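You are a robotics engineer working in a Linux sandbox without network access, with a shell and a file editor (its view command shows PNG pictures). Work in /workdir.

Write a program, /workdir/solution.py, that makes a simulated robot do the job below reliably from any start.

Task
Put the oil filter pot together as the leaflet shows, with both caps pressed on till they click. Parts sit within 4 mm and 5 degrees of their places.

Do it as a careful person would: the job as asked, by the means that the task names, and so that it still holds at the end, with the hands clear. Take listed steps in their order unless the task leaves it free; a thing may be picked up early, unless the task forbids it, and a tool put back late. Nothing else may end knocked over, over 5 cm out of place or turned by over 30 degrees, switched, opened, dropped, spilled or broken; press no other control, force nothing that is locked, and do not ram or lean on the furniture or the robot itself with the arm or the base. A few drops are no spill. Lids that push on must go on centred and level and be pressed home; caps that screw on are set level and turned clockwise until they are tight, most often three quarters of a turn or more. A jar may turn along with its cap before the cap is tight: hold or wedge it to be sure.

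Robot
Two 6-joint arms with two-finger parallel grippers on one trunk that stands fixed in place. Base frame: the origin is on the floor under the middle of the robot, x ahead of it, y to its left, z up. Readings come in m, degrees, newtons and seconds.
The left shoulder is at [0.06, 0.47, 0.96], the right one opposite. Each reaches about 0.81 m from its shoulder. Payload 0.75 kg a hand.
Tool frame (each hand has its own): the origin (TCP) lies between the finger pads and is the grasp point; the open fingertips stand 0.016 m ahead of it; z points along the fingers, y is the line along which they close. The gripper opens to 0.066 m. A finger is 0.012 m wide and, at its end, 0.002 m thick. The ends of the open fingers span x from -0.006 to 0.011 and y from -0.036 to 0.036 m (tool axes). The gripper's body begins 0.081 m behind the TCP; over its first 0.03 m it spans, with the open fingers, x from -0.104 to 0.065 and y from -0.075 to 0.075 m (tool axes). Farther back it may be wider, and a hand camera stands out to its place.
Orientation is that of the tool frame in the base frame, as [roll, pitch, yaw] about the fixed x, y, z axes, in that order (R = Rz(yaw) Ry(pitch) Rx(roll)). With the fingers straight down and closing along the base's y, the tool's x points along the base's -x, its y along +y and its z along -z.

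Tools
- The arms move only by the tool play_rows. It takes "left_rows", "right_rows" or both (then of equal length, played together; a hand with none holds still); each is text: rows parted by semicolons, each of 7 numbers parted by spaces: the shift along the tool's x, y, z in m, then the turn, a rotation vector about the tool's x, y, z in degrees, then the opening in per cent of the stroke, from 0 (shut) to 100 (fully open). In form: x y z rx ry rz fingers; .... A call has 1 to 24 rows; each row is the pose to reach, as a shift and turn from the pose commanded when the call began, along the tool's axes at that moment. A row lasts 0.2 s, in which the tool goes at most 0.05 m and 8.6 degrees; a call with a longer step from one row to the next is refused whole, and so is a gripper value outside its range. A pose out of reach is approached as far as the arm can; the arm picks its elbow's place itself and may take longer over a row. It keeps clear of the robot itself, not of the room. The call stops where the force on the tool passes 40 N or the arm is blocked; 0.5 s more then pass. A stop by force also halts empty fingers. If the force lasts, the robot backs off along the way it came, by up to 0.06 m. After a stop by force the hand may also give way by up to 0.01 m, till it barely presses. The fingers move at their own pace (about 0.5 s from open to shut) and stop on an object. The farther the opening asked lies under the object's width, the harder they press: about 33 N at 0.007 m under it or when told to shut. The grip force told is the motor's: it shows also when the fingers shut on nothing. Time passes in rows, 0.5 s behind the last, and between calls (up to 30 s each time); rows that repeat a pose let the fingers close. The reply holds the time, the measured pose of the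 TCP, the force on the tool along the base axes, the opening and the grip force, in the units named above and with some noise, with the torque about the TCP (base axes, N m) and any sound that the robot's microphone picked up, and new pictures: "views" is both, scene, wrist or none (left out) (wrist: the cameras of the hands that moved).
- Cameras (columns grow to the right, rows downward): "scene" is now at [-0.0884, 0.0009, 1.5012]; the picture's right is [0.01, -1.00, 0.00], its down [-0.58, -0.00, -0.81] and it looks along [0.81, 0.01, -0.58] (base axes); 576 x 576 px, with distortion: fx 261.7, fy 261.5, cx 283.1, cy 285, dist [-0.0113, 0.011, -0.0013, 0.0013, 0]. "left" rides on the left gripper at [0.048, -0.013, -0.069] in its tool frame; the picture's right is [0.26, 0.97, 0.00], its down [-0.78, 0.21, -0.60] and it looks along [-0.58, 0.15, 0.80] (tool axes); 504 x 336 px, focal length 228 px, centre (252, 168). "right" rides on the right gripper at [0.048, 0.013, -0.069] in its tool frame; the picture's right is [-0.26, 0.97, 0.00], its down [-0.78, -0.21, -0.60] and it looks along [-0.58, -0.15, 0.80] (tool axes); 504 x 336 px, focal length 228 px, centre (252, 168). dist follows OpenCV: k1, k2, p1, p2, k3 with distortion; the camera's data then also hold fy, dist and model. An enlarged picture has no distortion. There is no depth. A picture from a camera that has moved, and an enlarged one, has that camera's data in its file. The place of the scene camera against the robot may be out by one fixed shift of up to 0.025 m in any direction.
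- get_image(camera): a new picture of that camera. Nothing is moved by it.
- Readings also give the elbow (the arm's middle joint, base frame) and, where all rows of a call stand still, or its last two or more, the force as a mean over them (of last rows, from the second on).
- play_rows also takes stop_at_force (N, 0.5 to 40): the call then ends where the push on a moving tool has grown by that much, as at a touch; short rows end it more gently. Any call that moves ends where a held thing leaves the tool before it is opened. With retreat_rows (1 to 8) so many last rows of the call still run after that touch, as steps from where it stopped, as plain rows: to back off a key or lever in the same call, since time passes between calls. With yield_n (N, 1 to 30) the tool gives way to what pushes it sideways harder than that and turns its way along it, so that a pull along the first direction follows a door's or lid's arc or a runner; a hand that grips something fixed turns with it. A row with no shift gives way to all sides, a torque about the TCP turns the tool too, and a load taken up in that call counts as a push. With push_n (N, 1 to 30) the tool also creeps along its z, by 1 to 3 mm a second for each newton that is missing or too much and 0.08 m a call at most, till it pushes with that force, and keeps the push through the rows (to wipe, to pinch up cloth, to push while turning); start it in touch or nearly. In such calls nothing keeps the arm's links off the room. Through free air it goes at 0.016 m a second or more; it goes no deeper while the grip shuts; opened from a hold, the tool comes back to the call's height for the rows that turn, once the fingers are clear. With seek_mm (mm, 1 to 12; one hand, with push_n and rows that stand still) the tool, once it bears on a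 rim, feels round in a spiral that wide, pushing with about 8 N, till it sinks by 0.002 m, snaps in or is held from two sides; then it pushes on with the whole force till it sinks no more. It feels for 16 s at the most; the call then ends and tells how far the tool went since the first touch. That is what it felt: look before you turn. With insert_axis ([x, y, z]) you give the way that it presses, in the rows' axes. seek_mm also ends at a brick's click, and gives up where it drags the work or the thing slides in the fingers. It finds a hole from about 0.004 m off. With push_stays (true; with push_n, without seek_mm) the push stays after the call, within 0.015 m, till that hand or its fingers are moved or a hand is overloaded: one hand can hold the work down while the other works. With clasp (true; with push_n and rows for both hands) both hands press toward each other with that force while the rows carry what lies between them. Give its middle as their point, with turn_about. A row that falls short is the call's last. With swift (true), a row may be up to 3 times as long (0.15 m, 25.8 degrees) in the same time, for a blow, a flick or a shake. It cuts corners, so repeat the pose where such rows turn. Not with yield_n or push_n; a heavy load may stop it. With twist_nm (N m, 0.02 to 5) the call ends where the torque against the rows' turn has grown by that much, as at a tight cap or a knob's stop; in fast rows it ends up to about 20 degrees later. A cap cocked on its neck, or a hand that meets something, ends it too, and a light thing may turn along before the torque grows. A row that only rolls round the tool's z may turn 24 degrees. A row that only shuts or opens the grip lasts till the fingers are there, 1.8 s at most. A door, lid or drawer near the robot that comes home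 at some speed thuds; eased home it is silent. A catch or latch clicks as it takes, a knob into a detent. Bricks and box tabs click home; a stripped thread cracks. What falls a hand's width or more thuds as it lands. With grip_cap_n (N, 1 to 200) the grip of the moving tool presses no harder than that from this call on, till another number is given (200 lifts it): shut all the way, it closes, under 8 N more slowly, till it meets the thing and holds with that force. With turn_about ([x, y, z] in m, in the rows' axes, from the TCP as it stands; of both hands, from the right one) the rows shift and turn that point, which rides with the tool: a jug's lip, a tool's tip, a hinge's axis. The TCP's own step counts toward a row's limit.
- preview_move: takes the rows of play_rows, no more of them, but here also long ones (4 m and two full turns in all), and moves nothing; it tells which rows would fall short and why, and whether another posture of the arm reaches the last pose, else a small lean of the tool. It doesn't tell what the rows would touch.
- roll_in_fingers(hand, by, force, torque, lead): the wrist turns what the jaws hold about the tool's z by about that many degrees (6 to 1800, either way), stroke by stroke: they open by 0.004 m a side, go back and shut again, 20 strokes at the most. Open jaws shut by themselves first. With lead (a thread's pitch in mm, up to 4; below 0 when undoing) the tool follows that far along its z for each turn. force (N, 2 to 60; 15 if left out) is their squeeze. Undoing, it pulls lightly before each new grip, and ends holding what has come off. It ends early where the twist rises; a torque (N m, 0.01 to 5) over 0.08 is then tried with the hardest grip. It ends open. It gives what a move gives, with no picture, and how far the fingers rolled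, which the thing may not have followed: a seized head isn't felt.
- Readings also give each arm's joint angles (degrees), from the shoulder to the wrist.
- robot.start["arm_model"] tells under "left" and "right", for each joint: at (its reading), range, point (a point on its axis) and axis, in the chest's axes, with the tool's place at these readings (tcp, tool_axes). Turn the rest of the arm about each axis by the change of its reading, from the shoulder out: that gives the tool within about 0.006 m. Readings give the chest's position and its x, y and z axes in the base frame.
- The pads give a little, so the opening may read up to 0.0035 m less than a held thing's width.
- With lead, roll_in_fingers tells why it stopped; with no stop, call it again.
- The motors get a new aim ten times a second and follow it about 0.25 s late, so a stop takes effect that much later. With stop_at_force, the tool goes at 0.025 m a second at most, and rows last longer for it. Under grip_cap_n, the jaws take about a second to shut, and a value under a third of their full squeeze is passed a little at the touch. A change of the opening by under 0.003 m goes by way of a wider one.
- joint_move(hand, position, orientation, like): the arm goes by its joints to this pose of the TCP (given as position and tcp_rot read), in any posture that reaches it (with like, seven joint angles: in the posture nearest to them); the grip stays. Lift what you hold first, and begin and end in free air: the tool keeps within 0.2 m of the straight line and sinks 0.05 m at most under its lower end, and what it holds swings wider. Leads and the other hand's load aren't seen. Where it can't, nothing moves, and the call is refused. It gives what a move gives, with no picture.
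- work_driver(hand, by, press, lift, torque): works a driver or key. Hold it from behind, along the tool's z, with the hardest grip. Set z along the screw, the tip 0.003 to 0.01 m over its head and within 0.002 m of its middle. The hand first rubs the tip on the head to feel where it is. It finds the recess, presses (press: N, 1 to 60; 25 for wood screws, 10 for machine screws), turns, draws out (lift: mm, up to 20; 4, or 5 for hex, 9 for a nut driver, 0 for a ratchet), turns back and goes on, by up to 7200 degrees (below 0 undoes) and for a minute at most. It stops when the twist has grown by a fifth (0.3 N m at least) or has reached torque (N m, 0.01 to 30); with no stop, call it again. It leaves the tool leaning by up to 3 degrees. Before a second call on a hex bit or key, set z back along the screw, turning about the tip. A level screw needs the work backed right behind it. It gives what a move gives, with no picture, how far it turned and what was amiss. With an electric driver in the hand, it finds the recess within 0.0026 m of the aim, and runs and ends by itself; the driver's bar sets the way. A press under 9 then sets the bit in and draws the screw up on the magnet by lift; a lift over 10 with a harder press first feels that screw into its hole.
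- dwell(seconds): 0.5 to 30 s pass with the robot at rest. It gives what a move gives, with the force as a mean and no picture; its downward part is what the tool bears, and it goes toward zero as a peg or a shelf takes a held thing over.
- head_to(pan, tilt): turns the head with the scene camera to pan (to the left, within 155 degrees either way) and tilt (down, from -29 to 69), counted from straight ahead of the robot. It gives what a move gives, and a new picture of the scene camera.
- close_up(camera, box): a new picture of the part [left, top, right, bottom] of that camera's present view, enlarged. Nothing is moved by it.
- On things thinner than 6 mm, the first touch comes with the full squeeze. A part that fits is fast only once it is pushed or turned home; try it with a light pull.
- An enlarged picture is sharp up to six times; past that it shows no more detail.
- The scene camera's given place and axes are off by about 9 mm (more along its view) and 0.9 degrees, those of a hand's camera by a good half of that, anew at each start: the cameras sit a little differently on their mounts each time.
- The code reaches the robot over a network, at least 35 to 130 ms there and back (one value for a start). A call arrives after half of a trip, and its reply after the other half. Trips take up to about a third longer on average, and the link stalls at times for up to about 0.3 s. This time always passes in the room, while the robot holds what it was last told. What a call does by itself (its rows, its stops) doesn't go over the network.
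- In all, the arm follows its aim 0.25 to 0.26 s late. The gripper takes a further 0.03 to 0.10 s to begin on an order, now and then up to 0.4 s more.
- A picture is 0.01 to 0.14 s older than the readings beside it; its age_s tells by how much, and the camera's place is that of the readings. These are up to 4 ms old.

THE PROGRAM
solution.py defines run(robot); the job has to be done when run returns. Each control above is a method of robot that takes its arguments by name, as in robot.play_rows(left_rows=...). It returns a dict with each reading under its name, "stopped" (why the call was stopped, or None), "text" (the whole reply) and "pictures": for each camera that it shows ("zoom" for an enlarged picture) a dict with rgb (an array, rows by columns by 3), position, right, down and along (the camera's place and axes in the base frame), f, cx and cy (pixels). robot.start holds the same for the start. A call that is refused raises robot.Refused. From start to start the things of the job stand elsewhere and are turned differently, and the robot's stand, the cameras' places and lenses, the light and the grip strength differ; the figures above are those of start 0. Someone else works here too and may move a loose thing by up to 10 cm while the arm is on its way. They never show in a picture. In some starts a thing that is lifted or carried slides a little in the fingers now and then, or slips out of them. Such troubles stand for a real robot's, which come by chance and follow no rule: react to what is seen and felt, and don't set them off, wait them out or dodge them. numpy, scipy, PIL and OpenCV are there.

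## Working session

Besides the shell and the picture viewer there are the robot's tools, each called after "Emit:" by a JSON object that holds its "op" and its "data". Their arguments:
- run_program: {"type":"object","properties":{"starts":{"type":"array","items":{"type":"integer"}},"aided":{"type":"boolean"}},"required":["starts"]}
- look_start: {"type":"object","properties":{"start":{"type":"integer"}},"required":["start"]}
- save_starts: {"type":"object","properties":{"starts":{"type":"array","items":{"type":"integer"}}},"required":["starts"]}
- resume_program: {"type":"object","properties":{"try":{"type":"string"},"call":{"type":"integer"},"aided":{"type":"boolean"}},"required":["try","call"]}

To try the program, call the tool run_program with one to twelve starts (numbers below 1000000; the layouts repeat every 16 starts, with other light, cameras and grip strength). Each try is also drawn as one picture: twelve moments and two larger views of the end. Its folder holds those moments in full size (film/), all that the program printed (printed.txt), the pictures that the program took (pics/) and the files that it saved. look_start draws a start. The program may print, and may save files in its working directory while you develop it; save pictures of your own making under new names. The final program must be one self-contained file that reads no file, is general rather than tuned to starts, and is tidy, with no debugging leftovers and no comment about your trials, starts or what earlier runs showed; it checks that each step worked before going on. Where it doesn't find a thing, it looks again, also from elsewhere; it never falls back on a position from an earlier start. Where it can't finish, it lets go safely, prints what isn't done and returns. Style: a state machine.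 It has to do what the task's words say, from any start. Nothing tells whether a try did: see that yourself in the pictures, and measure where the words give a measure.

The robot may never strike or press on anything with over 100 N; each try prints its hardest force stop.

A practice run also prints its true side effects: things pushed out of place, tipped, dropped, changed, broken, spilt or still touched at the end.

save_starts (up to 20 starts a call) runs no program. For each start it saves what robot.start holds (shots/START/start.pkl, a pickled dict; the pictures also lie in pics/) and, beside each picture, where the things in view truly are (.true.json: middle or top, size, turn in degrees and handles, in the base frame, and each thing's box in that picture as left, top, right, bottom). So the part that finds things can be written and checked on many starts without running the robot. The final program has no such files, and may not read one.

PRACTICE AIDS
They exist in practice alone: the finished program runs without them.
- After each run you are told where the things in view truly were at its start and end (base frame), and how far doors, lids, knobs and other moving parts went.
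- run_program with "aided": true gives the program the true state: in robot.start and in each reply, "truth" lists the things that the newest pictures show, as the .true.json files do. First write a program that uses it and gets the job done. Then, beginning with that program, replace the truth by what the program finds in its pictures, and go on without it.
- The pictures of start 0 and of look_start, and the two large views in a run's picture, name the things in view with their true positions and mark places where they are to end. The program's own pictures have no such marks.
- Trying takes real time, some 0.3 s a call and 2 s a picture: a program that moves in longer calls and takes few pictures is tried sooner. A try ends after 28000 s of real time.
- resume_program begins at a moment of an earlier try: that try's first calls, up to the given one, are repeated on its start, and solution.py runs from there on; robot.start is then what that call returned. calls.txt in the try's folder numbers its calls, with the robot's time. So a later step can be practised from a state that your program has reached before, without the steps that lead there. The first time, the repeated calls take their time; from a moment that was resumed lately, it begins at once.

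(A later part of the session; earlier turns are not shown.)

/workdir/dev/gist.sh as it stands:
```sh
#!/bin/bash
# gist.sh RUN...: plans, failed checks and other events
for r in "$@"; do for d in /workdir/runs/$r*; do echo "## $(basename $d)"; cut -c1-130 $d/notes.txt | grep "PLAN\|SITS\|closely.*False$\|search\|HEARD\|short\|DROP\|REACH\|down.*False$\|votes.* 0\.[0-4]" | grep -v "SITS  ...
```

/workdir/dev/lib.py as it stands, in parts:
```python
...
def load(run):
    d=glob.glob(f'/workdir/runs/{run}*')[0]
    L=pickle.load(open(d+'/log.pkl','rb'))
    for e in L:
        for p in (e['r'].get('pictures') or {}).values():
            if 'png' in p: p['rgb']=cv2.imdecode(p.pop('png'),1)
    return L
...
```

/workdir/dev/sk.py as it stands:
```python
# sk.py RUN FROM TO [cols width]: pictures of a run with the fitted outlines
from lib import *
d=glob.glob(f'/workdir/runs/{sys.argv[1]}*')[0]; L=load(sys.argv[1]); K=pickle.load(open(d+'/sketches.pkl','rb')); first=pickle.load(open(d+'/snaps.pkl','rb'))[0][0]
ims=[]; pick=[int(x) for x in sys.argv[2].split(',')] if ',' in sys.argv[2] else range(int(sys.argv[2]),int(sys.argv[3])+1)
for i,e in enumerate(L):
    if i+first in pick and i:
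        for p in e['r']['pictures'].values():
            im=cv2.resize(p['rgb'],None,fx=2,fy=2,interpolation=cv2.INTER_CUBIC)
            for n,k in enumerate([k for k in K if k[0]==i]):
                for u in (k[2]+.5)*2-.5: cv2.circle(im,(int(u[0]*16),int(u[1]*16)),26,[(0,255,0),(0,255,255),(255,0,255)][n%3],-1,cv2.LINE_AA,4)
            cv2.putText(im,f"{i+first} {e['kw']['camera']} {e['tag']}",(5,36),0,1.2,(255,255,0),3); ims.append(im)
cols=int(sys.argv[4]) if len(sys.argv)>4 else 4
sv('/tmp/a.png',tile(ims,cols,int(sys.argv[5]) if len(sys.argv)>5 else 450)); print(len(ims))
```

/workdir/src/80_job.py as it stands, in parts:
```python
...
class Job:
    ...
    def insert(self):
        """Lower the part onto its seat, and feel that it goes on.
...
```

Emit:
{"op": "run_program", "data": {"starts": [50,53,54,56,58,59,60,61,62,63,64,67], "aided": true}}

```text
start 50: the program ran to its end; ended at 387 s after 215 calls; force stops 0; side effects: none; picture: runs/042_start50/film.png
truly, at the start (base frame, m): oil filter pot middle [0.408, 0.077, 0.988], turned -90.0 degrees; filter bowl middle [0.345, 0.488, 0.962], turned 150.0 degrees; support disc middle [0.506, 0.425, 0.927], turned -116.0 degrees; felt filter ring middle [0.44, 0.319, 0.931], turned 169.0 degrees; charcoal cartridge middle [0.345, 0.345, 0.935], turned -90.0 degrees; mesh strainer middle [0.392, -0.138, 0.941], turned -90.0 degrees; oil pot lid middle [0.39, -0.31, 0.951], turned -90.0 degrees; clamp cap middle [0.506, 0.118, 0.928], turned -77.0 degrees; spout cap middle [0.482, 0.254, 0.935], turned 104.0 degrees; oil pot leaflet middle [0.412, -0.664, 1.047], turned -93.0 degrees; oil pot board middle [0.393, 0.08, 0.92], turned -90.0 degrees; sheet of paper towel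 middle [0.605, -0.51, 0.914], its own corners [[0.53, -0.37, 0.914], [0.53, -0.65, 0.914], [0.68, -0.65, 0.914], [0.68, -0.37, 0.915]], 100% lying open; tongs middle [0.6, 0.195, 0.929], turned -86.0 degrees; fork middle [0.595, 0.475, 0.925], turned 78.0 degrees; utensil drawer middle [0.477, 0.332, 0.772], slid to 0.0 (shut 0.0, open 0.38); deep fryer heat dial middle [0.698, -0.615, 1.004], turned to 270.0 degrees (shut 270.0, open 0.0)
truly, at the end (base frame, m): oil filter pot middle [0.408, 0.077, 0.988], turned -90.0 degrees; filter bowl middle [0.409, 0.079, 1.018], turned 100.0 degrees; support disc middle [0.409, 0.08, 0.99], turned 142.0 degrees; felt filter ring middle [0.41, 0.079, 1.0], turned 104.0 degrees; charcoal cartridge middle [0.41, 0.079, 1.014], turned -150.0 degrees; mesh strainer middle [0.409, 0.08, 1.055], turned -30.0 degrees; oil pot lid middle [0.409, 0.079, 1.075], turned -30.0 degrees; clamp cap middle [0.409, 0.079, 1.031], turned -125.0 degrees; spout cap middle [0.409, 0.183, 1.038], turned -127.0 degrees
truly, parts that move: utensil drawer slides from 0 (shut) to 380 (open) mm: 0 at the start, 0 to 0 on the way, 0 at the end; deep fryer heat dial turns from 270 (shut) to 0 (open) degrees: 270 at the start, 270 to 270 on the way, 270 at the end; middle drawer slides from 0 (shut) to 380 (open) mm: 0 at the start, 0 to 0 on the way, 0 at the end
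Done: all parts are in place, and both caps have clicked.

start 53: the program ran to its end; ended at 459 s after 253 calls; force stops 0; side effects: none; picture: runs/042_start53/film.png
truly, at the start (base frame, m): oil filter pot middle [0.465, 0.029, 0.988], turned -91.0 degrees; filter bowl middle [0.464, 0.45, 0.962], turned 1.0 degrees; support disc middle [0.558, 0.218, 0.929], turned 118.0 degrees; felt filter ring middle [0.535, 0.326, 0.931], turned 168.0 degrees; charcoal cartridge middle [0.38, 0.333, 0.935], turned -22.0 degrees; mesh strainer middle [0.446, -0.186, 0.941], turned -91.0 degrees; oil pot lid middle [0.414, -0.376, 0.951], turned -71.0 degrees; clamp cap middle [0.477, 0.21, 0.933], turned -148.0 degrees; spout cap middle [0.47, 0.272, 0.935], turned -8.0 degrees; oil pot leaflet middle [0.451, -0.717, 1.047], turned -89.0 degrees; oil pot board middle [0.45, 0.032, 0.92], turned -91.0 degrees; sheet of paper towel middle [0.655, -0.56, 0.914], its own corners [[0.58, -0.42, 0.914], [0.58, -0.7, 0.914], [0.73, -0.7, 0.914], [0.73, -0.42, 0.915]], 100% lying open; tongs middle [0.65, 0.145, 0.929], turned -86.0 degrees
truly, at the end (base frame, m): oil filter pot middle [0.416, 0.077, 0.988], turned -94.0 degrees; filter bowl middle [0.414, 0.079, 1.018], turned -64.0 degrees; support disc middle [0.414, 0.079, 0.99], turned 38.0 degrees; felt filter ring middle [0.414, 0.08, 1.0], turned 81.0 degrees; charcoal cartridge middle [0.413, 0.079, 1.014], turned 149.0 degrees; mesh strainer middle [0.415, 0.081, 1.055], turned -35.0 degrees; oil pot lid middle [0.416, 0.081, 1.075], turned -16.0 degrees; clamp cap middle [0.414, 0.079, 1.031], turned 175.0 degrees; spout cap middle [0.423, 0.183, 1.038], turned -21.0 degrees
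truly, parts that move: utensil drawer slides from 0 (shut) to 380 (open) mm: 0 at the start, 0 to 0 on the way, 0 at the end; middle drawer slides from 0 (shut) to 380 (open) mm: 0 at the start, 0 to 0 on the way, 0 at the end; narrow drawer slides from 0 (shut) to 380 (open) mm: 0 at the start, 0 to 0 on the way, 0 at the end
Done: all parts are in place, and both caps have clicked.

start 54: the program ran to its end; ended at 316 s after 115 calls; force stops 0; side effects: none; picture: runs/042_start54/film.png
truly, at the start (base frame, m): oil filter pot middle [0.467, 0.122, 0.988], turned -89.0 degrees; filter bowl middle [0.4, 0.531, 0.962], turned -94.0 degrees; support disc middle [0.355, 0.051, 0.93], turned 168.0 degrees; felt filter ring middle [0.535, 0.396, 0.931], turned 124.0 degrees; charcoal cartridge middle [0.527, 0.531, 0.935], turned -21.0 degrees; mesh strainer middle [0.457, -0.094, 0.941], turned -89.0 degrees; oil pot lid middle [0.461, -0.266, 0.951], turned -89.0 degrees; clamp cap middle [0.563, 0.322, 0.927], turned 120.0 degrees; spout cap middle [0.376, 0.379, 0.935], turned 42.0 degrees; oil pot leaflet middle [0.46, -0.616, 1.047], turned -94.0 degrees; oil pot board middle [0.452, 0.124, 0.92], turned -89.0 degrees; tongs middle [0.65, 0.245, 0.929], turned -86.0 degrees; sheet of paper towel middle [0.655, -0.46, 0.914], its own corners [[0.58, -0.32, 0.914], [0.58, -0.6, 0.914], [0.73, -0.6, 0.914], [0.73, -0.32, 0.915]], 100% lying open
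truly, at the end (base frame, m): oil filter pot middle [0.467, 0.122, 0.988], turned -89.0 degrees; filter bowl middle [0.468, 0.122, 1.018], turned -134.0 degrees; felt filter ring middle [0.535, 0.396, 0.931], turned 124.0 degrees; charcoal cartridge middle [0.527, 0.531, 0.935], turned -21.0 degrees; mesh strainer middle [0.431, -0.045, 0.941], turned -89.0 degrees; oil pot lid middle [0.461, -0.266, 0.951], turned -89.0 degrees; clamp cap middle [0.563, 0.322, 0.927], turned 120.0 degrees; spout cap middle [0.376, 0.379, 0.935], turned 42.0 degrees; oil pot leaflet middle [0.46, -0.616, 1.047], turned -94.0 degrees
truly, parts that move: utensil drawer slides from 0 (shut) to 380 (open) mm: 0 at the start, 0 to 0 on the way, 0 at the end; middle drawer slides from 0 (shut) to 380 (open) mm: 0 at the start, 0 to 0 on the way, 0 at the end
Trouble: the support disc isn't to be found.
Not done: support disc, felt ring, cartridge, clamp cap, strainer, lid, spout cap not in place.

start 56: the program ran to its end; ended at 407 s after 236 calls; force stops 0; side effects: none; picture: runs/042_start56/film.png
truly, at the start (base frame, m): oil filter pot middle [0.47, -0.034, 0.988], turned -89.0 degrees; filter bowl middle [0.507, 0.406, 0.962], turned -167.0 degrees; support disc middle [0.438, 0.143, 0.93], turned -108.0 degrees; felt filter ring middle [0.485, 0.234, 0.931], turned 147.0 degrees; charcoal cartridge middle [0.375, 0.326, 0.935], turned 0.0 degrees; mesh strainer middle [0.458, -0.25, 0.941], turned -89.0 degrees; oil pot lid middle [0.46, -0.422, 0.951], turned -89.0 degrees; clamp cap middle [0.56, 0.247, 0.929], turned -165.0 degrees; spout cap middle [0.521, 0.129, 0.935], turned -146.0 degrees; oil pot board middle [0.455, -0.032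, 0.92], turned -89.0 degrees
truly, at the end (base frame, m): oil filter pot middle [0.42, 0.01, 0.988], turned -43.0 degrees; filter bowl middle [0.419, 0.01, 1.018], turned 138.0 degrees; felt filter ring middle [0.42, 0.01, 1.0], turned 22.0 degrees; charcoal cartridge middle [0.419, 0.01, 1.014], turned -129.0 degrees; mesh strainer middle [0.418, 0.01, 1.055], turned -33.0 degrees; oil pot lid middle [0.418, 0.01, 1.075], turned -33.0 degrees; clamp cap middle [0.419, 0.01, 1.031], turned 130.0 degrees; spout cap middle [0.342, 0.082, 1.038], turned -169.0 degrees
truly, parts that move: utensil drawer slides from 0 (shut) to 380 (open) mm: 0 at the start, 0 to 0 on the way, 0 at the end; middle drawer slides from 0 (shut) to 380 (open) mm: 0 at the start, 0 to 0 on the way, 0 at the end; narrow drawer slides from 0 (shut) to 380 (open) mm: 0 at the start, 0 to 0 on the way, 0 at the end
Done: all parts are in place, and both caps have clicked.

start 58: the program ran to its end; ended at 509 s after 296 calls; force stops 0; side effects: none; picture: runs/042_start58/film.png
truly, at the start (base frame, m): oil filter pot middle [0.505, 0.091, 0.988], turned -90.0 degrees; filter bowl middle [0.517, 0.523, 0.962], turned 57.0 degrees; support disc middle [0.553, 0.272, 0.93], turned -47.0 degrees; felt filter ring middle [0.493, 0.355, 0.931], turned 178.0 degrees; charcoal cartridge middle [0.399, 0.269, 0.935], turned 173.0 degrees; mesh strainer middle [0.515, -0.113, 0.941], turned -174.0 degrees; oil pot lid middle [0.441, -0.304, 0.951], turned -66.0 degrees; clamp cap middle [0.383, 0.092, 0.93], turned -172.0 degrees; spout cap middle [0.612, 0.122, 0.923], turned 0.0 degrees; oil pot leaflet middle [0.508, -0.636, 1.047], turned -93.0 degrees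; oil pot board middle [0.49, 0.093, 0.92], turned -90.0 degrees
truly, at the end (base frame, m): oil filter pot middle [0.453, 0.04, 0.988], turned -40.0 degrees; filter bowl middle [0.451, 0.041, 1.018], turned 4.0 degrees; support disc middle [0.45, 0.04, 0.99], turned -106.0 degrees; felt filter ring middle [0.451, 0.04, 1.0], turned 129.0 degrees; charcoal cartridge middle [0.451, 0.04, 1.014], turned 124.0 degrees; mesh strainer middle [0.45, 0.042, 1.055], turned -133.0 degrees; oil pot lid middle [0.451, 0.043, 1.075], turned -16.0 degrees; clamp cap middle [0.451, 0.041, 1.031], turned -65.0 degrees; spout cap middle [0.371, 0.108, 1.038], turned -40.0 degrees
truly, parts that move: utensil drawer slides from 0 (shut) to 380 (open) mm: 0 at the start, 0 to 0 on the way, 0 at the end; middle drawer slides from 0 (shut) to 380 (open) mm: 0 at the start, 0 to 0 on the way, 0 at the end; narrow drawer slides from 0 (shut) to 380 (open) mm: 0 at the start, 0 to 0 on the way, 0 at the end
Done: all parts are in place, and both caps have clicked.

start 59: the program ran to its end; ended at 453 s after 192 calls; force stops 0; side effects: oil strainer on the floor; picture: runs/042_start59/film.png
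truly, at the start (base frame, m): oil filter pot middle [0.403, 0.116, 0.988], turned -90.0 degrees; filter bowl middle [0.337, 0.531, 0.962], turned -3.0 degrees; support disc middle [0.428, 0.299, 0.93], turned 149.0 degrees; felt filter ring middle [0.438, 0.384, 0.931], turned -90.0 degrees; charcoal cartridge middle [0.338, 0.384, 0.935], turned -90.0 degrees; mesh strainer middle [0.387, -0.099, 0.941], turned -90.0 degrees; oil pot lid middle [0.386, -0.271, 0.951], turned -90.0 degrees; clamp cap middle [0.523, 0.408, 0.921], turned -98.0 degrees; spout cap middle [0.276, 0.296, 0.923], turned 2.0 degrees; oil pot leaflet middle [0.41, -0.628, 1.047], turned -87.0 degrees; oil pot board middle [0.388, 0.119, 0.92], turned -90.0 degrees; sheet of paper towel middle [0.605, -0.46, 0.914], its own corners [[0.53, -0.32, 0.914], [0.53, -0.6, 0.914], [0.68, -0.6, 0.914], [0.68, -0.32, 0.915]], 100% lying open; tongs middle [0.6, 0.245, 0.929], turned -86.0 degrees; deep fryer heat dial middle [0.698, -0.565, 1.004], turned to 270.0 degrees (shut 270.0, open 0.0); corner drawer middle [0.477, -0.609, 0.772], slid to 0.0 (shut 0.0, open 0.38)
truly, at the end (base frame, m): oil filter pot middle [0.4, 0.181, 0.988], turned -106.0 degrees; filter bowl middle [0.402, 0.183, 1.018], turned -66.0 degrees; charcoal cartridge middle [0.402, 0.183, 1.014], turned 8.0 degrees; oil pot lid middle [0.386, -0.271, 0.951], turned -90.0 degrees; clamp cap middle [0.402, 0.183, 1.031], turned -142.0 degrees; spout cap middle [0.276, 0.296, 0.923], turned 2.0 degrees; oil pot leaflet middle [0.41, -0.628, 1.047], turned -87.0 degrees
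truly, parts that move: deep fryer heat dial turns from 270 (shut) to 0 (open) degrees: 270 at the start, 270 to 270 on the way, 270 at the end; corner drawer slides from 0 (shut) to 380 (open) mm: 0 at the start, 0 to 0 on the way, 0 at the end; utensil drawer slides from 0 (shut) to 380 (open) mm: 0 at the start, 0 to 0 on the way, 0 at the end; middle drawer slides from 0 (shut) to 380 (open) mm: 0 at the start, 0 to 0 on the way, 0 at the end
Trouble: the strainer isn't to be found.
Not done: strainer, lid, spout cap not in place.

start 60: the program ran to its end; ended at 376 s after 219 calls; force stops 0; side effects: none; picture: runs/042_start60/film.png
truly, at the start (base frame, m): oil filter pot middle [0.392, 0.09, 0.988], turned -167.0 degrees; filter bowl middle [0.419, 0.542, 0.962], turned 176.0 degrees; support disc middle [0.497, 0.223, 0.93], turned 81.0 degrees; felt filter ring middle [0.445, 0.385, 0.931], turned -90.0 degrees; charcoal cartridge middle [0.306, 0.394, 0.935], turned 37.0 degrees; mesh strainer middle [0.437, -0.1, 0.941], turned 97.0 degrees; oil pot lid middle [0.401, -0.261, 0.951], turned 87.0 degrees; clamp cap middle [0.523, 0.313, 0.921], turned -77.0 degrees; spout cap middle [0.51, 0.394, 0.923], turned -94.0 degrees; oil pot leaflet middle [0.411, -0.603, 1.047], turned -86.0 degrees; oil pot board middle [0.395, 0.12, 0.92], turned -90.0 degrees; sheet of paper towel middle [0.605, -0.46, 0.914], its own corners [[0.53, -0.32, 0.914], [0.53, -0.6, 0.914], [0.68, -0.6, 0.914], [0.68, -0.32, 0.915]], 100% lying open; tongs middle [0.6, 0.245, 0.929], turned -86.0 degrees; deep fryer heat dial middle [0.698, -0.565, 1.004], turned to 270.0 degrees (shut 270.0, open 0.0); corner drawer middle [0.477, -0.609,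 0.772], slid to 0.0 (shut 0.0, open 0.38)
truly, at the end (base frame, m): oil filter pot middle [0.392, 0.09, 0.988], turned -167.0 degrees; filter bowl middle [0.393, 0.091, 1.018], turned 119.0 degrees; support disc middle [0.392, 0.091, 0.99], turned 102.0 degrees; felt filter ring middle [0.393, 0.092, 1.0], turned -137.0 degrees; mesh strainer middle [0.393, 0.091, 1.055], turned 149.0 degrees; oil pot lid middle [0.393, 0.091, 1.075], turned 139.0 degrees; spout cap middle [0.496, 0.113, 1.038], turned 178.0 degrees; oil pot leaflet middle [0.411, -0.603, 1.047], turned -86.0 degrees
truly, parts that move: deep fryer heat dial turns from 270 (shut) to 0 (open) degrees: 270 at the start, 270 to 270 on the way, 270 at the end; corner drawer slides from 0 (shut) to 380 (open) mm: 0 at the start, 0 to 0 on the way, 0 at the end; utensil drawer slides from 0 (shut) to 380 (open) mm: 0 at the start, 0 to 0 on the way, 0 at the end; middle drawer slides from 0 (shut) to 380 (open) mm: 0 at the start, 0 to 0 on the way, 0 at the end
Done: all parts are in place, and both caps have clicked.

start 61: the program ran to its end; ended at 728 s after 347 calls; force stops 0; side effects: none; picture: runs/042_start61/film.png
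truly, at the start (base frame, m): oil filter pot middle [0.488, 0.132, 0.988], turned 124.0 degrees; filter bowl middle [0.499, 0.568, 0.962], turned 155.0 degrees; support disc middle [0.455, 0.316, 0.93], turned 179.0 degrees; felt filter ring middle [0.631, 0.376, 0.931], turned -11.0 degrees; charcoal cartridge middle [0.535, 0.379, 0.935], turned -119.0 degrees; mesh strainer middle [0.545, -0.098, 0.941], turned -90.0 degrees; oil pot lid middle [0.5, -0.286, 0.951], turned -77.0 degrees; clamp cap middle [0.665, 0.134, 0.921], turned 172.0 degrees; spout cap middle [0.587, 0.296, 0.935], turned 119.0 degrees; oil pot leaflet middle [0.554, -0.615, 1.047], turned -94.0 degrees; oil pot board middle [0.545, 0.12, 0.92], turned -90.0 degrees
truly, at the end (base frame, m): oil filter pot middle [0.493, 0.187, 0.988], turned -148.0 degrees; filter bowl middle [0.494, 0.189, 1.018], turned 126.0 degrees; mesh strainer middle [0.495, 0.19, 1.055], turned 22.0 degrees; oil pot lid middle [0.496, 0.19, 1.075], turned -56.0 degrees; spout cap middle [0.584, 0.243, 1.038], turned 100.0 degrees
truly, parts that move: utensil drawer slides from 0 (shut) to 380 (open) mm: 0 at the start, 0 to 0 on the way, 0 at the end; middle drawer slides from 0 (shut) to 380 (open) mm: 0 at the start, 0 to 0 on the way, 0 at the end
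Done: all parts are in place, and both caps have clicked.

start 62: the program ran to its end; ended at 433 s after 238 calls; force stops 0; side effects: none; picture: runs/042_start62/film.png
truly, at the start (base frame, m): oil filter pot middle [0.454, -0.022, 0.988], turned -90.0 degrees; filter bowl middle [0.502, 0.381, 0.962], turned 78.0 degrees; support disc middle [0.39, 0.155, 0.93], turned -90.0 degrees; felt filter ring middle [0.551, 0.229, 0.927], turned 156.0 degrees; charcoal cartridge middle [0.39, 0.245, 0.935], turned -90.0 degrees; mesh strainer middle [0.437, -0.238, 0.941], turned -90.0 degrees; oil pot lid middle [0.469, -0.422, 0.951], turned -81.0 degrees; clamp cap middle [0.37, 0.309, 0.933], turned 77.0 degrees; spout cap middle [0.557, 0.152, 0.923], turned 63.0 degrees; oil pot leaflet middle [0.461, -0.737, 1.047], turned -89.0 degrees; oil pot board middle [0.439, -0.02, 0.92], turned -90.0 degrees
truly, at the end (base frame, m): oil filter pot middle [0.402, 0.025, 0.988], turned -115.0 degrees; filter bowl middle [0.404, 0.026, 1.018], turned 22.0 degrees; support disc middle [0.404, 0.026, 0.99], turned -121.0 degrees; felt filter ring middle [0.404, 0.025, 1.0], turned 79.0 degrees; charcoal cartridge middle [0.404, 0.026, 1.014], turned 24.0 degrees; mesh strainer middle [0.403, 0.027, 1.055], turned -36.0 degrees; oil pot lid middle [0.403, 0.028, 1.075], turned -26.0 degrees; clamp cap middle [0.404, 0.026, 1.031], turned -88.0 degrees; spout cap middle [0.446, 0.122, 1.038], turned -12.0 degrees
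truly, parts that move: utensil drawer slides from 0 (shut) to 380 (open) mm: 0 at the start, 0 to 0 on the way, 0 at the end; middle drawer slides from 0 (shut) to 380 (open) mm: 0 at the start, 0 to 0 on the way, 0 at the end; narrow drawer slides from 0 (shut) to 380 (open) mm: 0 at the start, 0 to 0 on the way, 0 at the end
Done: all parts are in place, and both caps have clicked.

start 63: the program ran to its end; ended at 510 s after 271 calls; force stops 0; side effects: none; picture: runs/042_start63/film.png
truly, at the start (base frame, m): oil filter pot middle [0.46, 0.118, 0.988], turned -90.0 degrees; filter bowl middle [0.475, 0.581, 0.962], turned -180.0 degrees; support disc middle [0.352, 0.251, 0.93], turned -179.0 degrees; felt filter ring middle [0.53, 0.354, 0.931], turned -176.0 degrees; charcoal cartridge middle [0.361, 0.388, 0.935], turned -100.0 degrees; mesh strainer middle [0.445, -0.098, 0.941], turned -90.0 degrees; oil pot lid middle [0.445, -0.27, 0.951], turned -90.0 degrees; clamp cap middle [0.568, 0.113, 0.921], turned -55.0 degrees; spout cap middle [0.356, 0.098, 0.935], turned -17.0 degrees; oil pot leaflet middle [0.462, -0.603, 1.047], turned -92.0 degrees; oil pot board middle [0.445, 0.12, 0.92], turned -90.0 degrees; sheet of paper towel middle [0.655, -0.46, 0.914], its own corners [[0.58, -0.32, 0.914], [0.58, -0.6, 0.914], [0.73, -0.6, 0.914], [0.73, -0.32, 0.915]], 100% lying open; tongs middle [0.65, 0.245, 0.929], turned -86.0 degrees
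truly, at the end (base frame, m): oil filter pot middle [0.404, 0.243, 0.988], turned -92.0 degrees; filter bowl middle [0.403, 0.244, 1.018], turned -93.0 degrees; mesh strainer middle [0.404, 0.244, 1.055], turned -154.0 degrees; oil pot lid middle [0.405, 0.244, 1.075], turned -94.0 degrees; clamp cap middle [0.403, 0.244, 1.031], turned 171.0 degrees; spout cap middle [0.408, 0.349, 1.038], turned 149.0 degrees; oil pot leaflet middle [0.462, -0.603, 1.047], turned -92.0 degrees
truly, parts that move: utensil drawer slides from 0 (shut) to 380 (open) mm: 0 at the start, 0 to 0 on the way, 0 at the end; middle drawer slides from 0 (shut) to 380 (open) mm: 0 at the start, 0 to 0 on the way, 0 at the end; narrow drawer slides from 0 (shut) to 380 (open) mm: 0 at the start, 0 to 0 on the way, 0 at the end
Done: all parts are in place, and both caps have clicked.

start 64: the program ran to its end; ended at 457 s after 272 calls; force stops 0; side effects: none; picture: runs/042_start64/film.png
truly, at the start (base frame, m): oil filter pot middle [0.51, -0.032, 0.988], turned -90.0 degrees; filter bowl middle [0.512, 0.418, 0.962], turned -85.0 degrees; support disc middle [0.463, 0.207, 0.93], turned 103.0 degrees; felt filter ring middle [0.607, 0.266, 0.927], turned 147.0 degrees; charcoal cartridge middle [0.426, 0.288, 0.935], turned -113.0 degrees; mesh strainer middle [0.487, -0.264, 0.941], turned -175.0 degrees; oil pot lid middle [0.532, -0.431, 0.951], turned 97.0 degrees; clamp cap middle [0.622, 0.096, 0.921], turned 101.0 degrees; spout cap middle [0.383, 0.111, 0.923], turned 38.0 degrees; oil pot board middle [0.495, -0.03, 0.92], turned -90.0 degrees
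truly, at the end (base frame, m): oil filter pot middle [0.458, 0.034, 0.988], turned -93.0 degrees; filter bowl middle [0.458, 0.038, 1.018], turned -124.0 degrees; support disc middle [0.458, 0.038, 0.99], turned -160.0 degrees; felt filter ring middle [0.458, 0.037, 1.0], turned 77.0 degrees; charcoal cartridge middle [0.458, 0.038, 1.014], turned -106.0 degrees; mesh strainer middle [0.458, 0.038, 1.055], turned -119.0 degrees; oil pot lid middle [0.457, 0.037, 1.075], turned 153.0 degrees; spout cap middle [0.464, 0.14, 1.038], turned -76.0 degrees
truly, parts that move: utensil drawer slides from 0 (shut) to 380 (open) mm: 0 at the start, 0 to 0 on the way, 0 at the end; middle drawer slides from 0 (shut) to 380 (open) mm: 0 at the start, 0 to 0 on the way, 0 at the end; narrow drawer slides from 0 (shut) to 380 (open) mm: 0 at the start, 0 to 0 on the way, 0 at the end
Done: all parts are in place, and both caps have clicked.

start 67: the program ran to its end; ended at 1053 s after 384 calls; force stops 0; side effects: none; picture: runs/042_start67/film.png
truly, at the start (base frame, m): oil filter pot middle [0.46, 0.118, 0.988], turned -90.0 degrees; filter bowl middle [0.457, 0.583, 0.962], turned 7.0 degrees; support disc middle [0.387, 0.393, 0.93], turned -96.0 degrees; felt filter ring middle [0.517, 0.447, 0.931], turned -177.0 degrees; charcoal cartridge middle [0.564, 0.368, 0.93], turned -61.0 degrees; mesh strainer middle [0.445, -0.098, 0.941], turned -90.0 degrees; oil pot lid middle [0.404, -0.284, 0.951], turned 107.0 degrees; clamp cap middle [0.452, 0.444, 0.933], turned -113.0 degrees; spout cap middle [0.346, 0.196, 0.935], turned -52.0 degrees; oil pot leaflet middle [0.447, -0.607, 1.047], turned -87.0 degrees; oil pot board middle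 [0.445, 0.12, 0.92], turned -90.0 degrees; tongs middle [0.65, 0.245, 0.929], turned -86.0 degrees; sheet of paper towel middle [0.655, -0.46, 0.914], its own corners [[0.58, -0.32, 0.914], [0.58, -0.6, 0.914], [0.73, -0.6, 0.914], [0.73, -0.32, 0.915]], 100% lying open
truly, at the end (base frame, m): oil filter pot middle [0.46, 0.118, 0.988], turned -90.0 degrees; filter bowl middle [0.46, 0.119, 1.018], turned 19.0 degrees; charcoal cartridge middle [0.46, 0.119, 1.014], turned -73.0 degrees; mesh strainer middle [0.461, 0.119, 1.055], turned -151.0 degrees; oil pot lid middle [0.461, 0.119, 1.075], turned -114.0 degrees; spout cap middle [0.46, 0.224, 1.038], turned -122.0 degrees; oil pot leaflet middle [0.447, -0.607, 1.047], turned -87.0 degrees
truly, parts that move: utensil drawer slides from 0 (shut) to 380 (open) mm: 0 at the start, 0 to 0 on the way, 0 at the end; middle drawer slides from 0 (shut) to 380 (open) mm: 0 at the start, 0 to 0 on the way, 0 at the end; narrow drawer slides from 0 (shut) to 380 (open) mm: 0 at the start, 0 to 0 on the way, 0 at the end
Done: all parts are in place, and both caps have clicked.
```

```bash
cd /workdir; export OMP_NUM_THREADS=1 OPENBLAS_NUM_THREADS=1; dev/gist.sh 042 | cut -c1-1500
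```

```text
## 042_start50
25 bowl L 1.7/15 ;47 support disc L 3.7/15 ;65 felt ring L 3.3/10 ;84 cartridge L 3.6/15 ;101 clamp cap L 5.9/30 ;122 strainer R 5.0/40 ;148 lid R 5.9/45 ;176 spout cap L 0.7/0 ;
## 042_start53
25 pot L RELAY 1.6/25 ;38 search pot L 0.75 0.81 ;43 bowl L 1.5/20 ;64 support disc L 7.1/30 ;84 felt ring L 3.4/15 ;104 cartridge L 3.3/15 ;126 clamp cap L 2.0/10 ;129 closely L clamp cap False;132 closely L clamp cap False;132 search clamp cap L 0.75 0.64 ;134 clamp cap L 2.1/25 ;155 strainer R 4.9/45 ;183 lid R 5.5/50 ;224 spout cap L 0.7/0 ;
## 042_start54
25 bowl L 2.1/20 ;47 support disc L 4.4/15 ;59 support disc L 8.5/38 ;60 DROPPED support disc ;67 SITS support disc False False;67 search support disc L 0.38 0.43 ;69 closely L support disc False;70 closely L support disc False;70 search support disc R 0.34 0.69 ;72 closely R support disc False;72 search support disc L 0.47 0.81 ;74 search support disc R 0.55 0.83 ;76 search support disc L 0.63 0.89 ;78 search support disc R 0.55 0.91 ;81 search support disc R 0.68 0.7 ;83 search support disc L 0.67 0.86 ;85 search support disc L 0.6 0.93 ;87 search support disc R 0.19 0.54 ;89 search support disc L 0.63 0.76 ;91 search support disc L 0.67 0.86 ;93 search support disc R 0.63 0.66 ;95 search support disc R 0.6 0.83 ;98 search support disc L 0.26 0.43 ;101 closely L support disc False;102 closely L support disc False;102 search support disc R 0.65 0.86 ;104 search support disc L 0.6 0.85 ;106 search support disc L 0.66 0.77 ;108 search support disc L 0.64 0.84 ;110 search support disc R 0.62 0.92 ;113 closely R support disc False;
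## 042_start56
25 pot R RELAY 1.9/30 ;37 search pot R 0.73 0.91 ;42 bowl L 5.4/30 ;62 support disc L 5.4/25 ;81 felt ring L 5.0/25 ;101 cartridge L 4.9/25 ;121 clamp cap L 4.2/35 ;143 strainer R 3.7/30 ;176 lid R 4.1/35 ;207 spout cap L 1.1/10 ;
## 042_start58
25 votes spout cap 9 0.44;25 clamp cap L RELAY 4.0/20 ;43 pot L RELAY 1.9/30 ;53 search pot L 0.79 0.89 ;58 bowl L 6.0/30 ;82 support disc L 5.0/25 ;93 DROPPED support disc ;95 search support disc L 0.72 0.91 ;98 support disc L 5.0/25 ;116 felt ring L 4.8/25 ;136 cartridge L 5.0/25 ;154 clamp cap L 2.2/25 ;186 strainer R 5.0/40 ;215 lid R 5.4/45 ;264 spout cap L 3.6/30 ;
## 042_start59
25 bowl L 1.6/10 ;48 support disc L 3.7/5 ;65 felt ring L 3.3/5 ;84 cartridge L 3.4/5 ;102 clamp cap L 0.5/5 ;125 strainer L 3.7/35 ;135 DROPPED strainer ;136 HEARD thud, thud;137 HEARD thud;137 search strainer L 0.48 0.55 ;140 closely L strainer False;140 search strainer L 0.45 0.78 ;143 closely L strainer False;144 closely L strainer False;144 search strainer R 0.55 0.83 ;147 closely R strainer False;148 closely R strainer False;148 search strainer L 0.61 0.88 ;150 search strainer R 0.57 0.92 ;153 closely R strainer False;153 search strainer L 0.61 0.9 ;156 search strainer L 0.66 0.88 ;158 search strainer R 0.67 0.87 ;161 closely R strainer False;161 search strainer R 0.45 0.71 ;163 search strainer R 0.65 0.9 ;165 search strainer L 0.69 0.9 ;167 search strainer R 0.67 0.89 ;170 closely R strainer False;170 search strainer R 0.67 0.89 ;173 closely R strainer False;173 search strainer L 0.55 0.7 ;176 search strainer L 0.62 0.91 ;178 search strainer L 0.65 0.93 ;180 search strainer L 0.71 0.89 ;182 search strainer R 0.65 0.88 ;185 closely R strainer False;185 search strainer L 0.69 0.82 ;187 search strainer L 0.61 0.92 ;
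## 042_start60
25 votes support disc 9 0.48;25 bowl L 0.6/15 ;47 support disc L 3.8/15 ;64 felt ring L 2.9/5 ;84 cartridge L 3.2/5 ;102 clamp cap L 1.0/5 ;123 strainer R 4.3/45 ;148 lid R 5.4/50 ;188 spout cap L 4.6/35 ;
## 042_start61
25 votes clamp cap 9 0.28;25 search clamp cap L 0.63 0.81 ;29 strainer R RELAY 5.7/25 ;44 pot L RELAY 5.4/40 ;57 search pot L 0.69 0.87 ;62 clamp cap L RELAY 6.4/40 ;76 pot L RELAY 5.4/40 ;87 search pot L 0.75 0.77 ;92 bowl L 1.5/20 ;103 bowl L 0.3/20 ;116 support disc L 3.7/15 ;126 DROPPED support disc ;128 search support disc L 0.65 0.69 ;131 support disc L 4.4/15 ;149 felt ring L 3.4/15 ;170 cartridge L 3.3/15 ;188 clamp cap L 0.8/10 ;211 strainer R RELAY 5.3/30 ;224 strainer L 3.7/30 ;228 closely L strainer False;231 closely L strainer False;231 search strainer L 0.83 0.79 ;233 strainer L 5.2/50 ;261 lid R RELAY 5.8/25 ;271 DROPPED lid ;273 search lid R 0.64 0.79 ;276 lid R RELAY 5.8/25 ;289 lid L 3.7/40 ;320 spout cap L 4.9/35 ;
## 042_start62
25 pot R RELAY 1.9/30 ;35 search pot R 0.75 0.91 ;40 bowl L 3.6/25 ;62 support disc L 4.4/20 ;80 felt ring L 4.8/25 ;99 cartridge L 4.4/20 ;119 clamp cap L 1.3/20 ;151 strainer R 3.5/30 ;180 lid R 4.2/35 ;207 spout cap L 1.6/15 ;
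## 042_start63
25 support disc L RELAY 4.6/0 ;40 pot L RELAY 0.2/10 ;52 search pot L 0.71 0.92 ;57 bowl L 0.3/0 ;80 support disc L 3.4/5 ;98 felt ring L 2.9/5 ;118 cartridge L 3.0/5 ;140 clamp cap L 2.2/25 ;161 strainer L 3.5/40 ;186 lid R RELAY 2.8/15 ;199 lid L 1.4/20 ;242 spout cap L 1.4/10 ;
## 042_start64
25 votes spout cap 9 0.47;25 pot R RELAY 4.0/35 ;35 search pot R 0.7 0.88 ;40 bowl L 5.5/30 ;63 support disc L 5.1/25 ;87 felt ring L 5.7/30 ;106 cartridge L 4.7/25 ;132 clamp cap L 5.6/30 ;161 strainer R 5.1/40 ;163 strainer R 5.1/40 ;165 closely R strainer False;167 closely R strainer False;167 search strainer R 0.82 0.85 ;169 strainer R 5.1/40 ;193 lid R 6.1/45 ;195 lid R 6.1/45 ;238 spout cap L 4.5/40 ;
## 042_start67
25 votes cartridge 9 0.39;25 bowl L 1.9/20 ;34 DROPPED bowl ;36 search bowl L 0.67 0.82 ;39 closely L bowl False;39 search bowl L 0.67 0.89 ;42 closely L bowl False;43 closely L bowl False;43 search bowl L 0.6 0.91 ;46 closely L bowl False;46 search bowl R 0.59 0.88 ;48 search bowl R 0.46 0.88 ;50 search bowl L 0.63 0.79 ;52 search bowl R 0.66 0.89 ;54 search bowl R 0.67 0.74 ;56 search bowl L 0.68 0.65 ;59 bowl L 1.9/20 ;61 closely L bowl False;63 closely L bowl False;63 search bowl L 0.71 0.66 ;65 closely L bowl False;66 closely L bowl False;66 search bowl L 0.69 0.78 ;69 closely L bowl False;70 closely L bowl False;70 search bowl L 0.49 0.8 ;73 closely L bowl False;74 closely L bowl False;74 search bowl R 0.57 0.9 ;77 closely R bowl False;77 search bowl R 0.52 0.72 ;80 closely R bowl False;80 search bowl L 0.63 0.76 ;83 closely L bowl False;84 closely L bowl False;84 search bowl L 0.69 0.69 ;87 bowl L 1.9/20 ;89 closely L bowl False;91 closely L bowl False;91 search bowl L 0.7 0.66 ;93 closely L bowl False;94 closely L bowl False;94 search bowl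 L 0.69 0.79 ;97 closely L bowl False;98 closely L bowl False;98 search bowl L 0.53 0.84 ;101 closely L bowl False;102 closely L bowl False;102 search bowl R 0.57 0.88 ;104 search bowl R 0.49 0.79 ;107 closely R bowl False;107 search bowl L 0.61 0.9 ;110 closely L bowl False;111 closely L bowl False;111 search bowl R 0.67 0.89 ;113 search bowl R 0.59 0.89 ;116 closely R bowl False;117 closely R bowl False;117 search bowl L 0.69 0.84 
```

```bash
cd /workdir && awk '$1>=20 && $1<=80' runs/042_start54/notes.txt | grep -vE " face " | cut -c1-260 | head -80; echo; echo ======; grep -n "PLAN strainer" runs/042_start59/notes.txt; awk '$1>=150 && $1<=175' runs/042_start59/notes.txt | cut -c1-220 | head -50
```

```text
25 spout 92 0.92 0.04
25 votes support disc 9 0.77
25 votes felt ring 9 0.76
25 votes cartridge 9 0.95
25 votes clamp cap 9 0.91
25 votes spout cap 4 1.26
25 {'strainer': [466.0, -93.0, 926.0], 'pot': [476.0, 125.0, 926.0], 'lid': [470.0, -265.0, 926.0], 'bowl': [403.0, 532.0, 926.0], 'support disc': [366.0, 48.0, 927.0], 'felt ring': [539.0, 399.0, 928.0], 'cartridge': [532.0, 535.0, 924.0], 'clamp cap': [563.0
25 == CHOOSE 160s cpu 57
25 PLAN bowl left True 2.1 lean 20 [476. 125. 982.]
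25 == APPROACH 165s cpu 59
25 go left 1 9
27 closely left bowl [ 2.1  3.6  2.7 -0.1 -0.1]
27 == GRASP 207s cpu 60
32 down False [ 0.6 -0.7 -0.1] 0.0112 True
32 lift [15. 32.]
33 == CARRY 221s cpu 60
33 go left 2 13
34 == ALIGN 230s cpu 60
35    left bowl sup 0.54 0.47 seen 0.36 [ 2.9 -1.  -2.7 -0.2 -0.9]
35    left pot sup 0.00 0.00 seen 0.00 [0. 0. 0. 0. 0.]
36    right bowl sup 0.72 0.64 seen 0.81 [ 3.   1.5  0.9  0.6 -0.3]
36    right pot sup 0.68 0.60 seen 0.77 [-0.4 -3.4  2.3  0.1 -0.5]
36 measured [0, 0, 1] [ 16.6 -23.3   0.3] 146.0 2.0
39    left bowl sup 0.55 0.52 seen 0.36 [-0.9  0.5 -0.3 -0.5 -0.7]
39    left pot sup 0.00 0.00 seen 0.00 [0. 0. 0. 0. 0.]
40    right bowl sup 0.73 0.59 seen 0.81 [-0.6  1.5  3.8  0.6  0.6]
40    right pot sup 0.75 0.68 seen 0.65 [-0.8  3.7  2.4 -0.1  0.4]
40 measured [0, 0, 1] [-0.   3.1 -0.1] 129.3 0.4
40 == INSERT 272s cpu 66
41 inserted False 61.4 56.5 [4.1, -3.5, 2.7] [-0.9 -0.4 -0. ] False
42 inserted False 58.4 56.5 [3.7, -2.6, 3.0] [-1.  -0.4 -0. ] False
42 == RELEASE 292s cpu 66
44 == INSPECT 298s cpu 66
46    left bowl sup 0.76 0.72 seen 0.59 [-2.9  1.8  2.2  0.4  1.4]
46    left pot sup 0.00 0.00 seen 0.00 [0. 0. 0. 0. 0.]
47    right bowl sup 0.83 0.78 seen 0.83 [1.2 4.1 3.6 1.3 1. ]
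47    right pot sup 0.79 0.66 seen 0.29 [-1.7  4.9  2.2  1.2  1.1]
47 measured [0, 0, 1] [-1.9 -0.2 -0. ] 56.9 0.3
47 SITS bowl True False
47 == CHOOSE 309s cpu 67
47 PLAN support disc left True 4.4 lean 15 [ 471.  121. 1022.]
47 == APPROACH 337s cpu 72
47 go left 2 3
50 closely left support disc [-7.4  1.5 -1.6  5.6  0.5]
50 == GRASP 360s cpu 73
54 down False [0.2 0.2 1.5] 0.0512 True
54 lift [11. 22.]
55 == CARRY 374s cpu 73
55 go left 3 0
58 == ALIGN 407s cpu 74
59    left support disc sup 0.83 0.76 seen 0.85 [-1.3  2.5 -6.8 21.2  9. ]
59    left bowl sup 0.79 0.71 seen 0.53 [ 1.1  2.4 -1.1 -0.4  0.3]
59 measured [0, 1] [ 2.3 -1.  -0. ] 136.2 22.3
59 == CHOOSE 415s cpu 75
59 PLAN support disc left True 8.5 lean 38 [ 471.  121. 1026.]
59 == CARRY 415s cpu 75
59 go left 1 5
60 == RECOVER 422s cpu 75
60 DROPPED support disc [ 471.  124. 1064.] stopped in row 8 (left hand): the held thing left the tool; the commanded pose is now the measured one ['']
60 == RELEASE 422s cpu 75
62 == INSPECT 425s cpu 75
64    left support disc sup 0.19 0.05 seen 0.82 [-1.6 -3.4  5.3 -1.  -1.7]
64    left bowl sup 0.79 0.58 seen 0.82 [ 2.6  3.2 -0.2 -0.6  0.1]
64 measured [1] [ 2.6  3.3 -0. ] 59.7 0.5
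64 go left 1 10
66    left support disc sup 0.16 0.05 seen 0.93 [-4.8 -0.7  6.4 -1.4 -1.5]
66    left bowl sup 0.77 0.60 seen 0.88 [-0.5 -0.5 -0.2 -0.   0.3]
66 measured [1] [ 2.2  2.8 -0. ] 59.9 0.6
67 SITS support disc False False
67 == CHOOSE 439s cpu 77
67 == SEARCH 439s cpu 77
67 search support disc left 0.38 0.43 [0.43 0.13 0.95]
69 closely left support disc False
70 closely left support disc False
70 search support disc right 0.34 0.69 [0.52 0.07 0.95]
72 closely right support disc False
72 search support disc left 0.47 0.81 [0.46 0.19 0.95]
72 go left 1 21
74 search support disc right 0.55 0.83 [0.4  0.01 0.94]
74 go right 1 8

======
154:125 PLAN strainer left True 3.7 lean 35 [ 404.  105. 1040.]
150 search strainer right 0.57 0.92 [ 0.35 -0.29  0.96]
150 go right 2 3
153 closely right strainer False
153 search strainer left 0.61 0.9 [0.35 0.52 0.95]
153 go left 1 2
156 search strainer left 0.66 0.88 [0.52 0.37 0.95]
156 go left 1 3
158 search strainer right 0.67 0.87 [ 0.49 -0.14  0.95]
158 go right 3 2
161 closely right strainer False
161 search strainer right 0.45 0.71 [0.5  0.1  0.97]
161 go right 1 3
163 search strainer right 0.65 0.9 [ 0.52 -0.38  0.95]
163 go right 1 18
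165 search strainer left 0.69 0.9 [0.52 0.59 0.95]
165 go left 1 8
167 search strainer right 0.67 0.89 [ 0.32 -0.05  0.96]
167 go right 1 21
170 closely right strainer False
170 search strainer right 0.67 0.89 [ 0.31 -0.35  0.96]
170 go right 1 3
173 closely right strainer False
173 search strainer left 0.55 0.7 [0.4  0.19 0.98]
173 go left 1 21
```

```bash
cd /workdir && export OMP_NUM_THREADS=1 OPENBLAS_NUM_THREADS=1; awk '$1>=125 && $1<=137' runs/042_start59/notes.txt | cut -c1-220; python3 - <<'EOF'
import sys; sys.path.insert(0,'/workdir/dev')
from lib import *
def tr(run,name,cs):
    L=load(run)
    for c in cs:
        e=L[c]; T=e['r'].get('truth') or []
        print(run,c,e['tag'],e['r'].get('time_s'),e['r'].get('left_position'),e['r'].get('left_finger_gap'),[(t['centre'],t['tilt'],t['yaw']) for t in T if t['name']==name],e['r'].get('heard'))
tr('042_start59','mesh strainer',range(131,141))
tr('042_start54','support disc',range(53,73))
tr('042_start67','filter bowl',list(range(32,44))+[58,59,61,63])
EOF
python3 dev/sk.py 042_start54 59,64,66,68,69,71,72,100 0 4 400
```

```text
125    left clamp cap sup 0.93 0.88 seen 0.69 [-1.9  1.5  2.1 -0.2  0.1]
125    left bowl sup 0.86 0.79 seen 0.46 [-1.2  1.1  0.4 -0.  -0. ]
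125 measured [0, 1] [ 0.7 -0.5  0. ] 98.7 0.2
125 SITS clamp cap True True
125 == CHOOSE 746s cpu 84
125 PLAN strainer left True 3.7 lean 35 [ 404.  105. 1040.]
125 == APPROACH 747s cpu 85
125 go right 1 21
126 go left 3 0
128 closely left strainer [-5.1 -1.1 -4.7  0.1  0.2]
128 == GRASP 759s cpu 86
133 down False [ 0.3 -1.1  0.5] 0.0136 True
133 lift [ 7. 14.]
134 == CARRY 773s cpu 86
134 go left 3 3
135 == RECOVER 794s cpu 87
135 DROPPED strainer [ 384.  135. 1153.] None ['']
136 HEARD thud, thud
137 HEARD thud
137 == CHOOSE 798s cpu 87
137 == SEARCH 798s cpu 87
137 search strainer left 0.48 0.55 [0.37 0.1  0.99]
137 go left 1 21
042_start59 131 GRASP 239.9 [0.378, -0.0984, 0.9838] 0.0335 [([0.422, -0.059, 0.941], 0, -90.0)] None
042_start59 132 GRASP 241.9 [0.386, -0.1043, 0.9542] 0.0335 [([0.422, -0.059, 0.941], 0, -90.0)] None
042_start59 133 GRASP 242.8 [0.3861, -0.1045, 0.9545] 0.0136 [([0.426, -0.054, 0.941], 0, -90.0)] None
042_start59 134 GRASP 244.2 [0.3876, -0.1022, 0.9705] 0.0136 [([0.428, -0.052, 0.956], 1, -90.0)] None
042_start59 135 CARRY 250.2 [0.3863, 0.1466, 1.1698] 0.002 [([0.363, 0.113, 1.123], 89, 114.0)] None
042_start59 136 RECOVER 251.1 [0.3866, 0.1469, 1.1697] 0.034 [([0.199, 0.248, 0.876], 31, -100.0)] thud, thud
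042_start59 137 RECOVER 252.4 [0.3896, 0.1439, 1.1952] 0.034 [([0.241, 0.241, 0.015], 0, -102.0)] thud
042_start59 138 SEARCH 262.8 [0.3898, 0.196, 1.1467] 0.066 [([0.241, 0.241, 0.015], 0, -102.0)] None
042_start59 139 SEARCH None None None [([0.241, 0.241, 0.015], 0, -102.0)] None
042_start59 140 SEARCH None None None [([0.241, 0.241, 0.015], 0, -102.0)] None
042_start54 53 GRASP 121.5 [0.3488, 0.0452, 0.9486] 0.066 [([0.355, 0.051, 0.93], 0, 168.0)] None
042_start54 54 GRASP 123.0 [0.3488, 0.0453, 0.9482] 0.0512 [([0.357, 0.052, 0.931], 1, 164.0)] None
042_start54 55 GRASP 124.4 [0.3505, 0.0461, 0.9702] 0.0512 [([0.358, 0.053, 0.953], 1, 164.0)] None
042_start54 56 CARRY 130.7 [0.3915, 0.0819, 1.1057] 0.0512 [([0.394, 0.084, 1.084], 29, -98.0)] None
042_start54 57 CARRY 136.1 [0.4473, 0.1261, 1.1225] 0.0512 [([0.451, 0.119, 1.101], 14, 45.0)] None
042_start54 58 CARRY 138.5 [0.4643, 0.1261, 1.0898] 0.0512 [([0.466, 0.121, 1.067], 24, 64.0)] None
042_start54 59 ALIGN None None None [([0.466, 0.121, 1.067], 24, 64.0)] None
042_start54 60 CARRY 141.9 [0.4644, 0.1341, 1.089] 0.0 [([0.499, 0.116, 1.003], 150, 139.0)] None
042_start54 61 RELEASE 143.5 [0.4645, 0.1341, 1.0891] 0.066 [([0.499, 0.116, 1.003], 150, 139.0)] None
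042_start54 62 RELEASE 144.7 [0.4644, 0.1341, 1.089] 0.066 [([0.499, 0.116, 1.003], 150, 139.0)] None
042_start54 63 INSPECT 145.4 [0.4644, 0.1341, 1.089] 0.066 [([0.499, 0.116, 1.003], 150, 139.0)] None
042_start54 64 INSPECT None None None [([0.499, 0.116, 1.003], 150, 139.0)] None
042_start54 65 INSPECT 147.6 [0.4677, 0.1321, 1.1324] 0.066 [([0.499, 0.116, 1.003], 150, 139.0)] None
042_start54 66 INSPECT None None None [([0.499, 0.116, 1.003], 150, 139.0)] None
042_start54 67 INSPECT None None None [([0.499, 0.116, 1.003], 150, 139.0)] None
042_start54 68 SEARCH None None None [([0.499, 0.116, 1.003], 150, 139.0)] None
042_start54 69 SEARCH None None None [([0.499, 0.116, 1.003], 150, 139.0)] None
042_start54 70 SEARCH None None None [([0.499, 0.116, 1.003], 150, 139.0)] None
042_start54 71 SEARCH None None None [([0.499, 0.116, 1.003], 150, 139.0)] None
042_start54 72 SEARCH None None None [([0.499, 0.116, 1.003], 150, 139.0)] None
042_start67 32 GRASP 79.7 [0.4602, 0.5819, 0.9684] 0.0109 [([0.457, 0.582, 0.962], 0, 7.0)] None
042_start67 33 GRASP 81.0 [0.4575, 0.5809, 0.9898] 0.0109 [([0.455, 0.582, 0.984], 0, 7.0)] None
042_start67 34 CARRY 84.1 [0.5301, 0.3189, 1.0966] 0.0 [([0.531, 0.418, 0.972], 11, -6.0)] None
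042_start67 35 RECOVER 85.0 [0.5292, 0.3174, 1.0978] 0.03 [([0.531, 0.418, 0.972], 11, -6.0)] None
042_start67 36 RECOVER 86.4 [0.5283, 0.3169, 1.1212] 0.03 [([0.531, 0.418, 0.972], 11, -6.0)] None
042_start67 37 SEARCH 98.8 [0.449, 0.4291, 1.1315] 0.066 [([0.531, 0.418, 0.972], 11, -6.0)] None
042_start67 38 SEARCH None None None [([0.531, 0.418, 0.972], 11, -6.0)] None
042_start67 39 SEARCH None None None [([0.531, 0.418, 0.972], 11, -6.0)] None
042_start67 40 SEARCH 125.5 [0.4493, 0.4694, 1.1642] 0.066 [([0.531, 0.418, 0.972], 11, -6.0)] None
042_start67 41 SEARCH None None None [([0.531, 0.418, 0.972], 11, -6.0)] None
042_start67 42 SEARCH None None None [([0.531, 0.418, 0.972], 11, -6.0)] None
042_start67 43 SEARCH None None None [([0.531, 0.418, 0.972], 11, -6.0)] None
042_start67 58 SEARCH None None None [([0.531, 0.418, 0.972], 11, -6.0)] None
042_start67 59 SEARCH None None None [([0.531, 0.418, 0.972], 11, -6.0)] None
042_start67 61 APPROACH None None None [([0.531, 0.418, 0.972], 11, -6.0)] None
042_start67 63 APPROACH None None None [([0.531, 0.418, 0.972], 11, -6.0)] None
8
```

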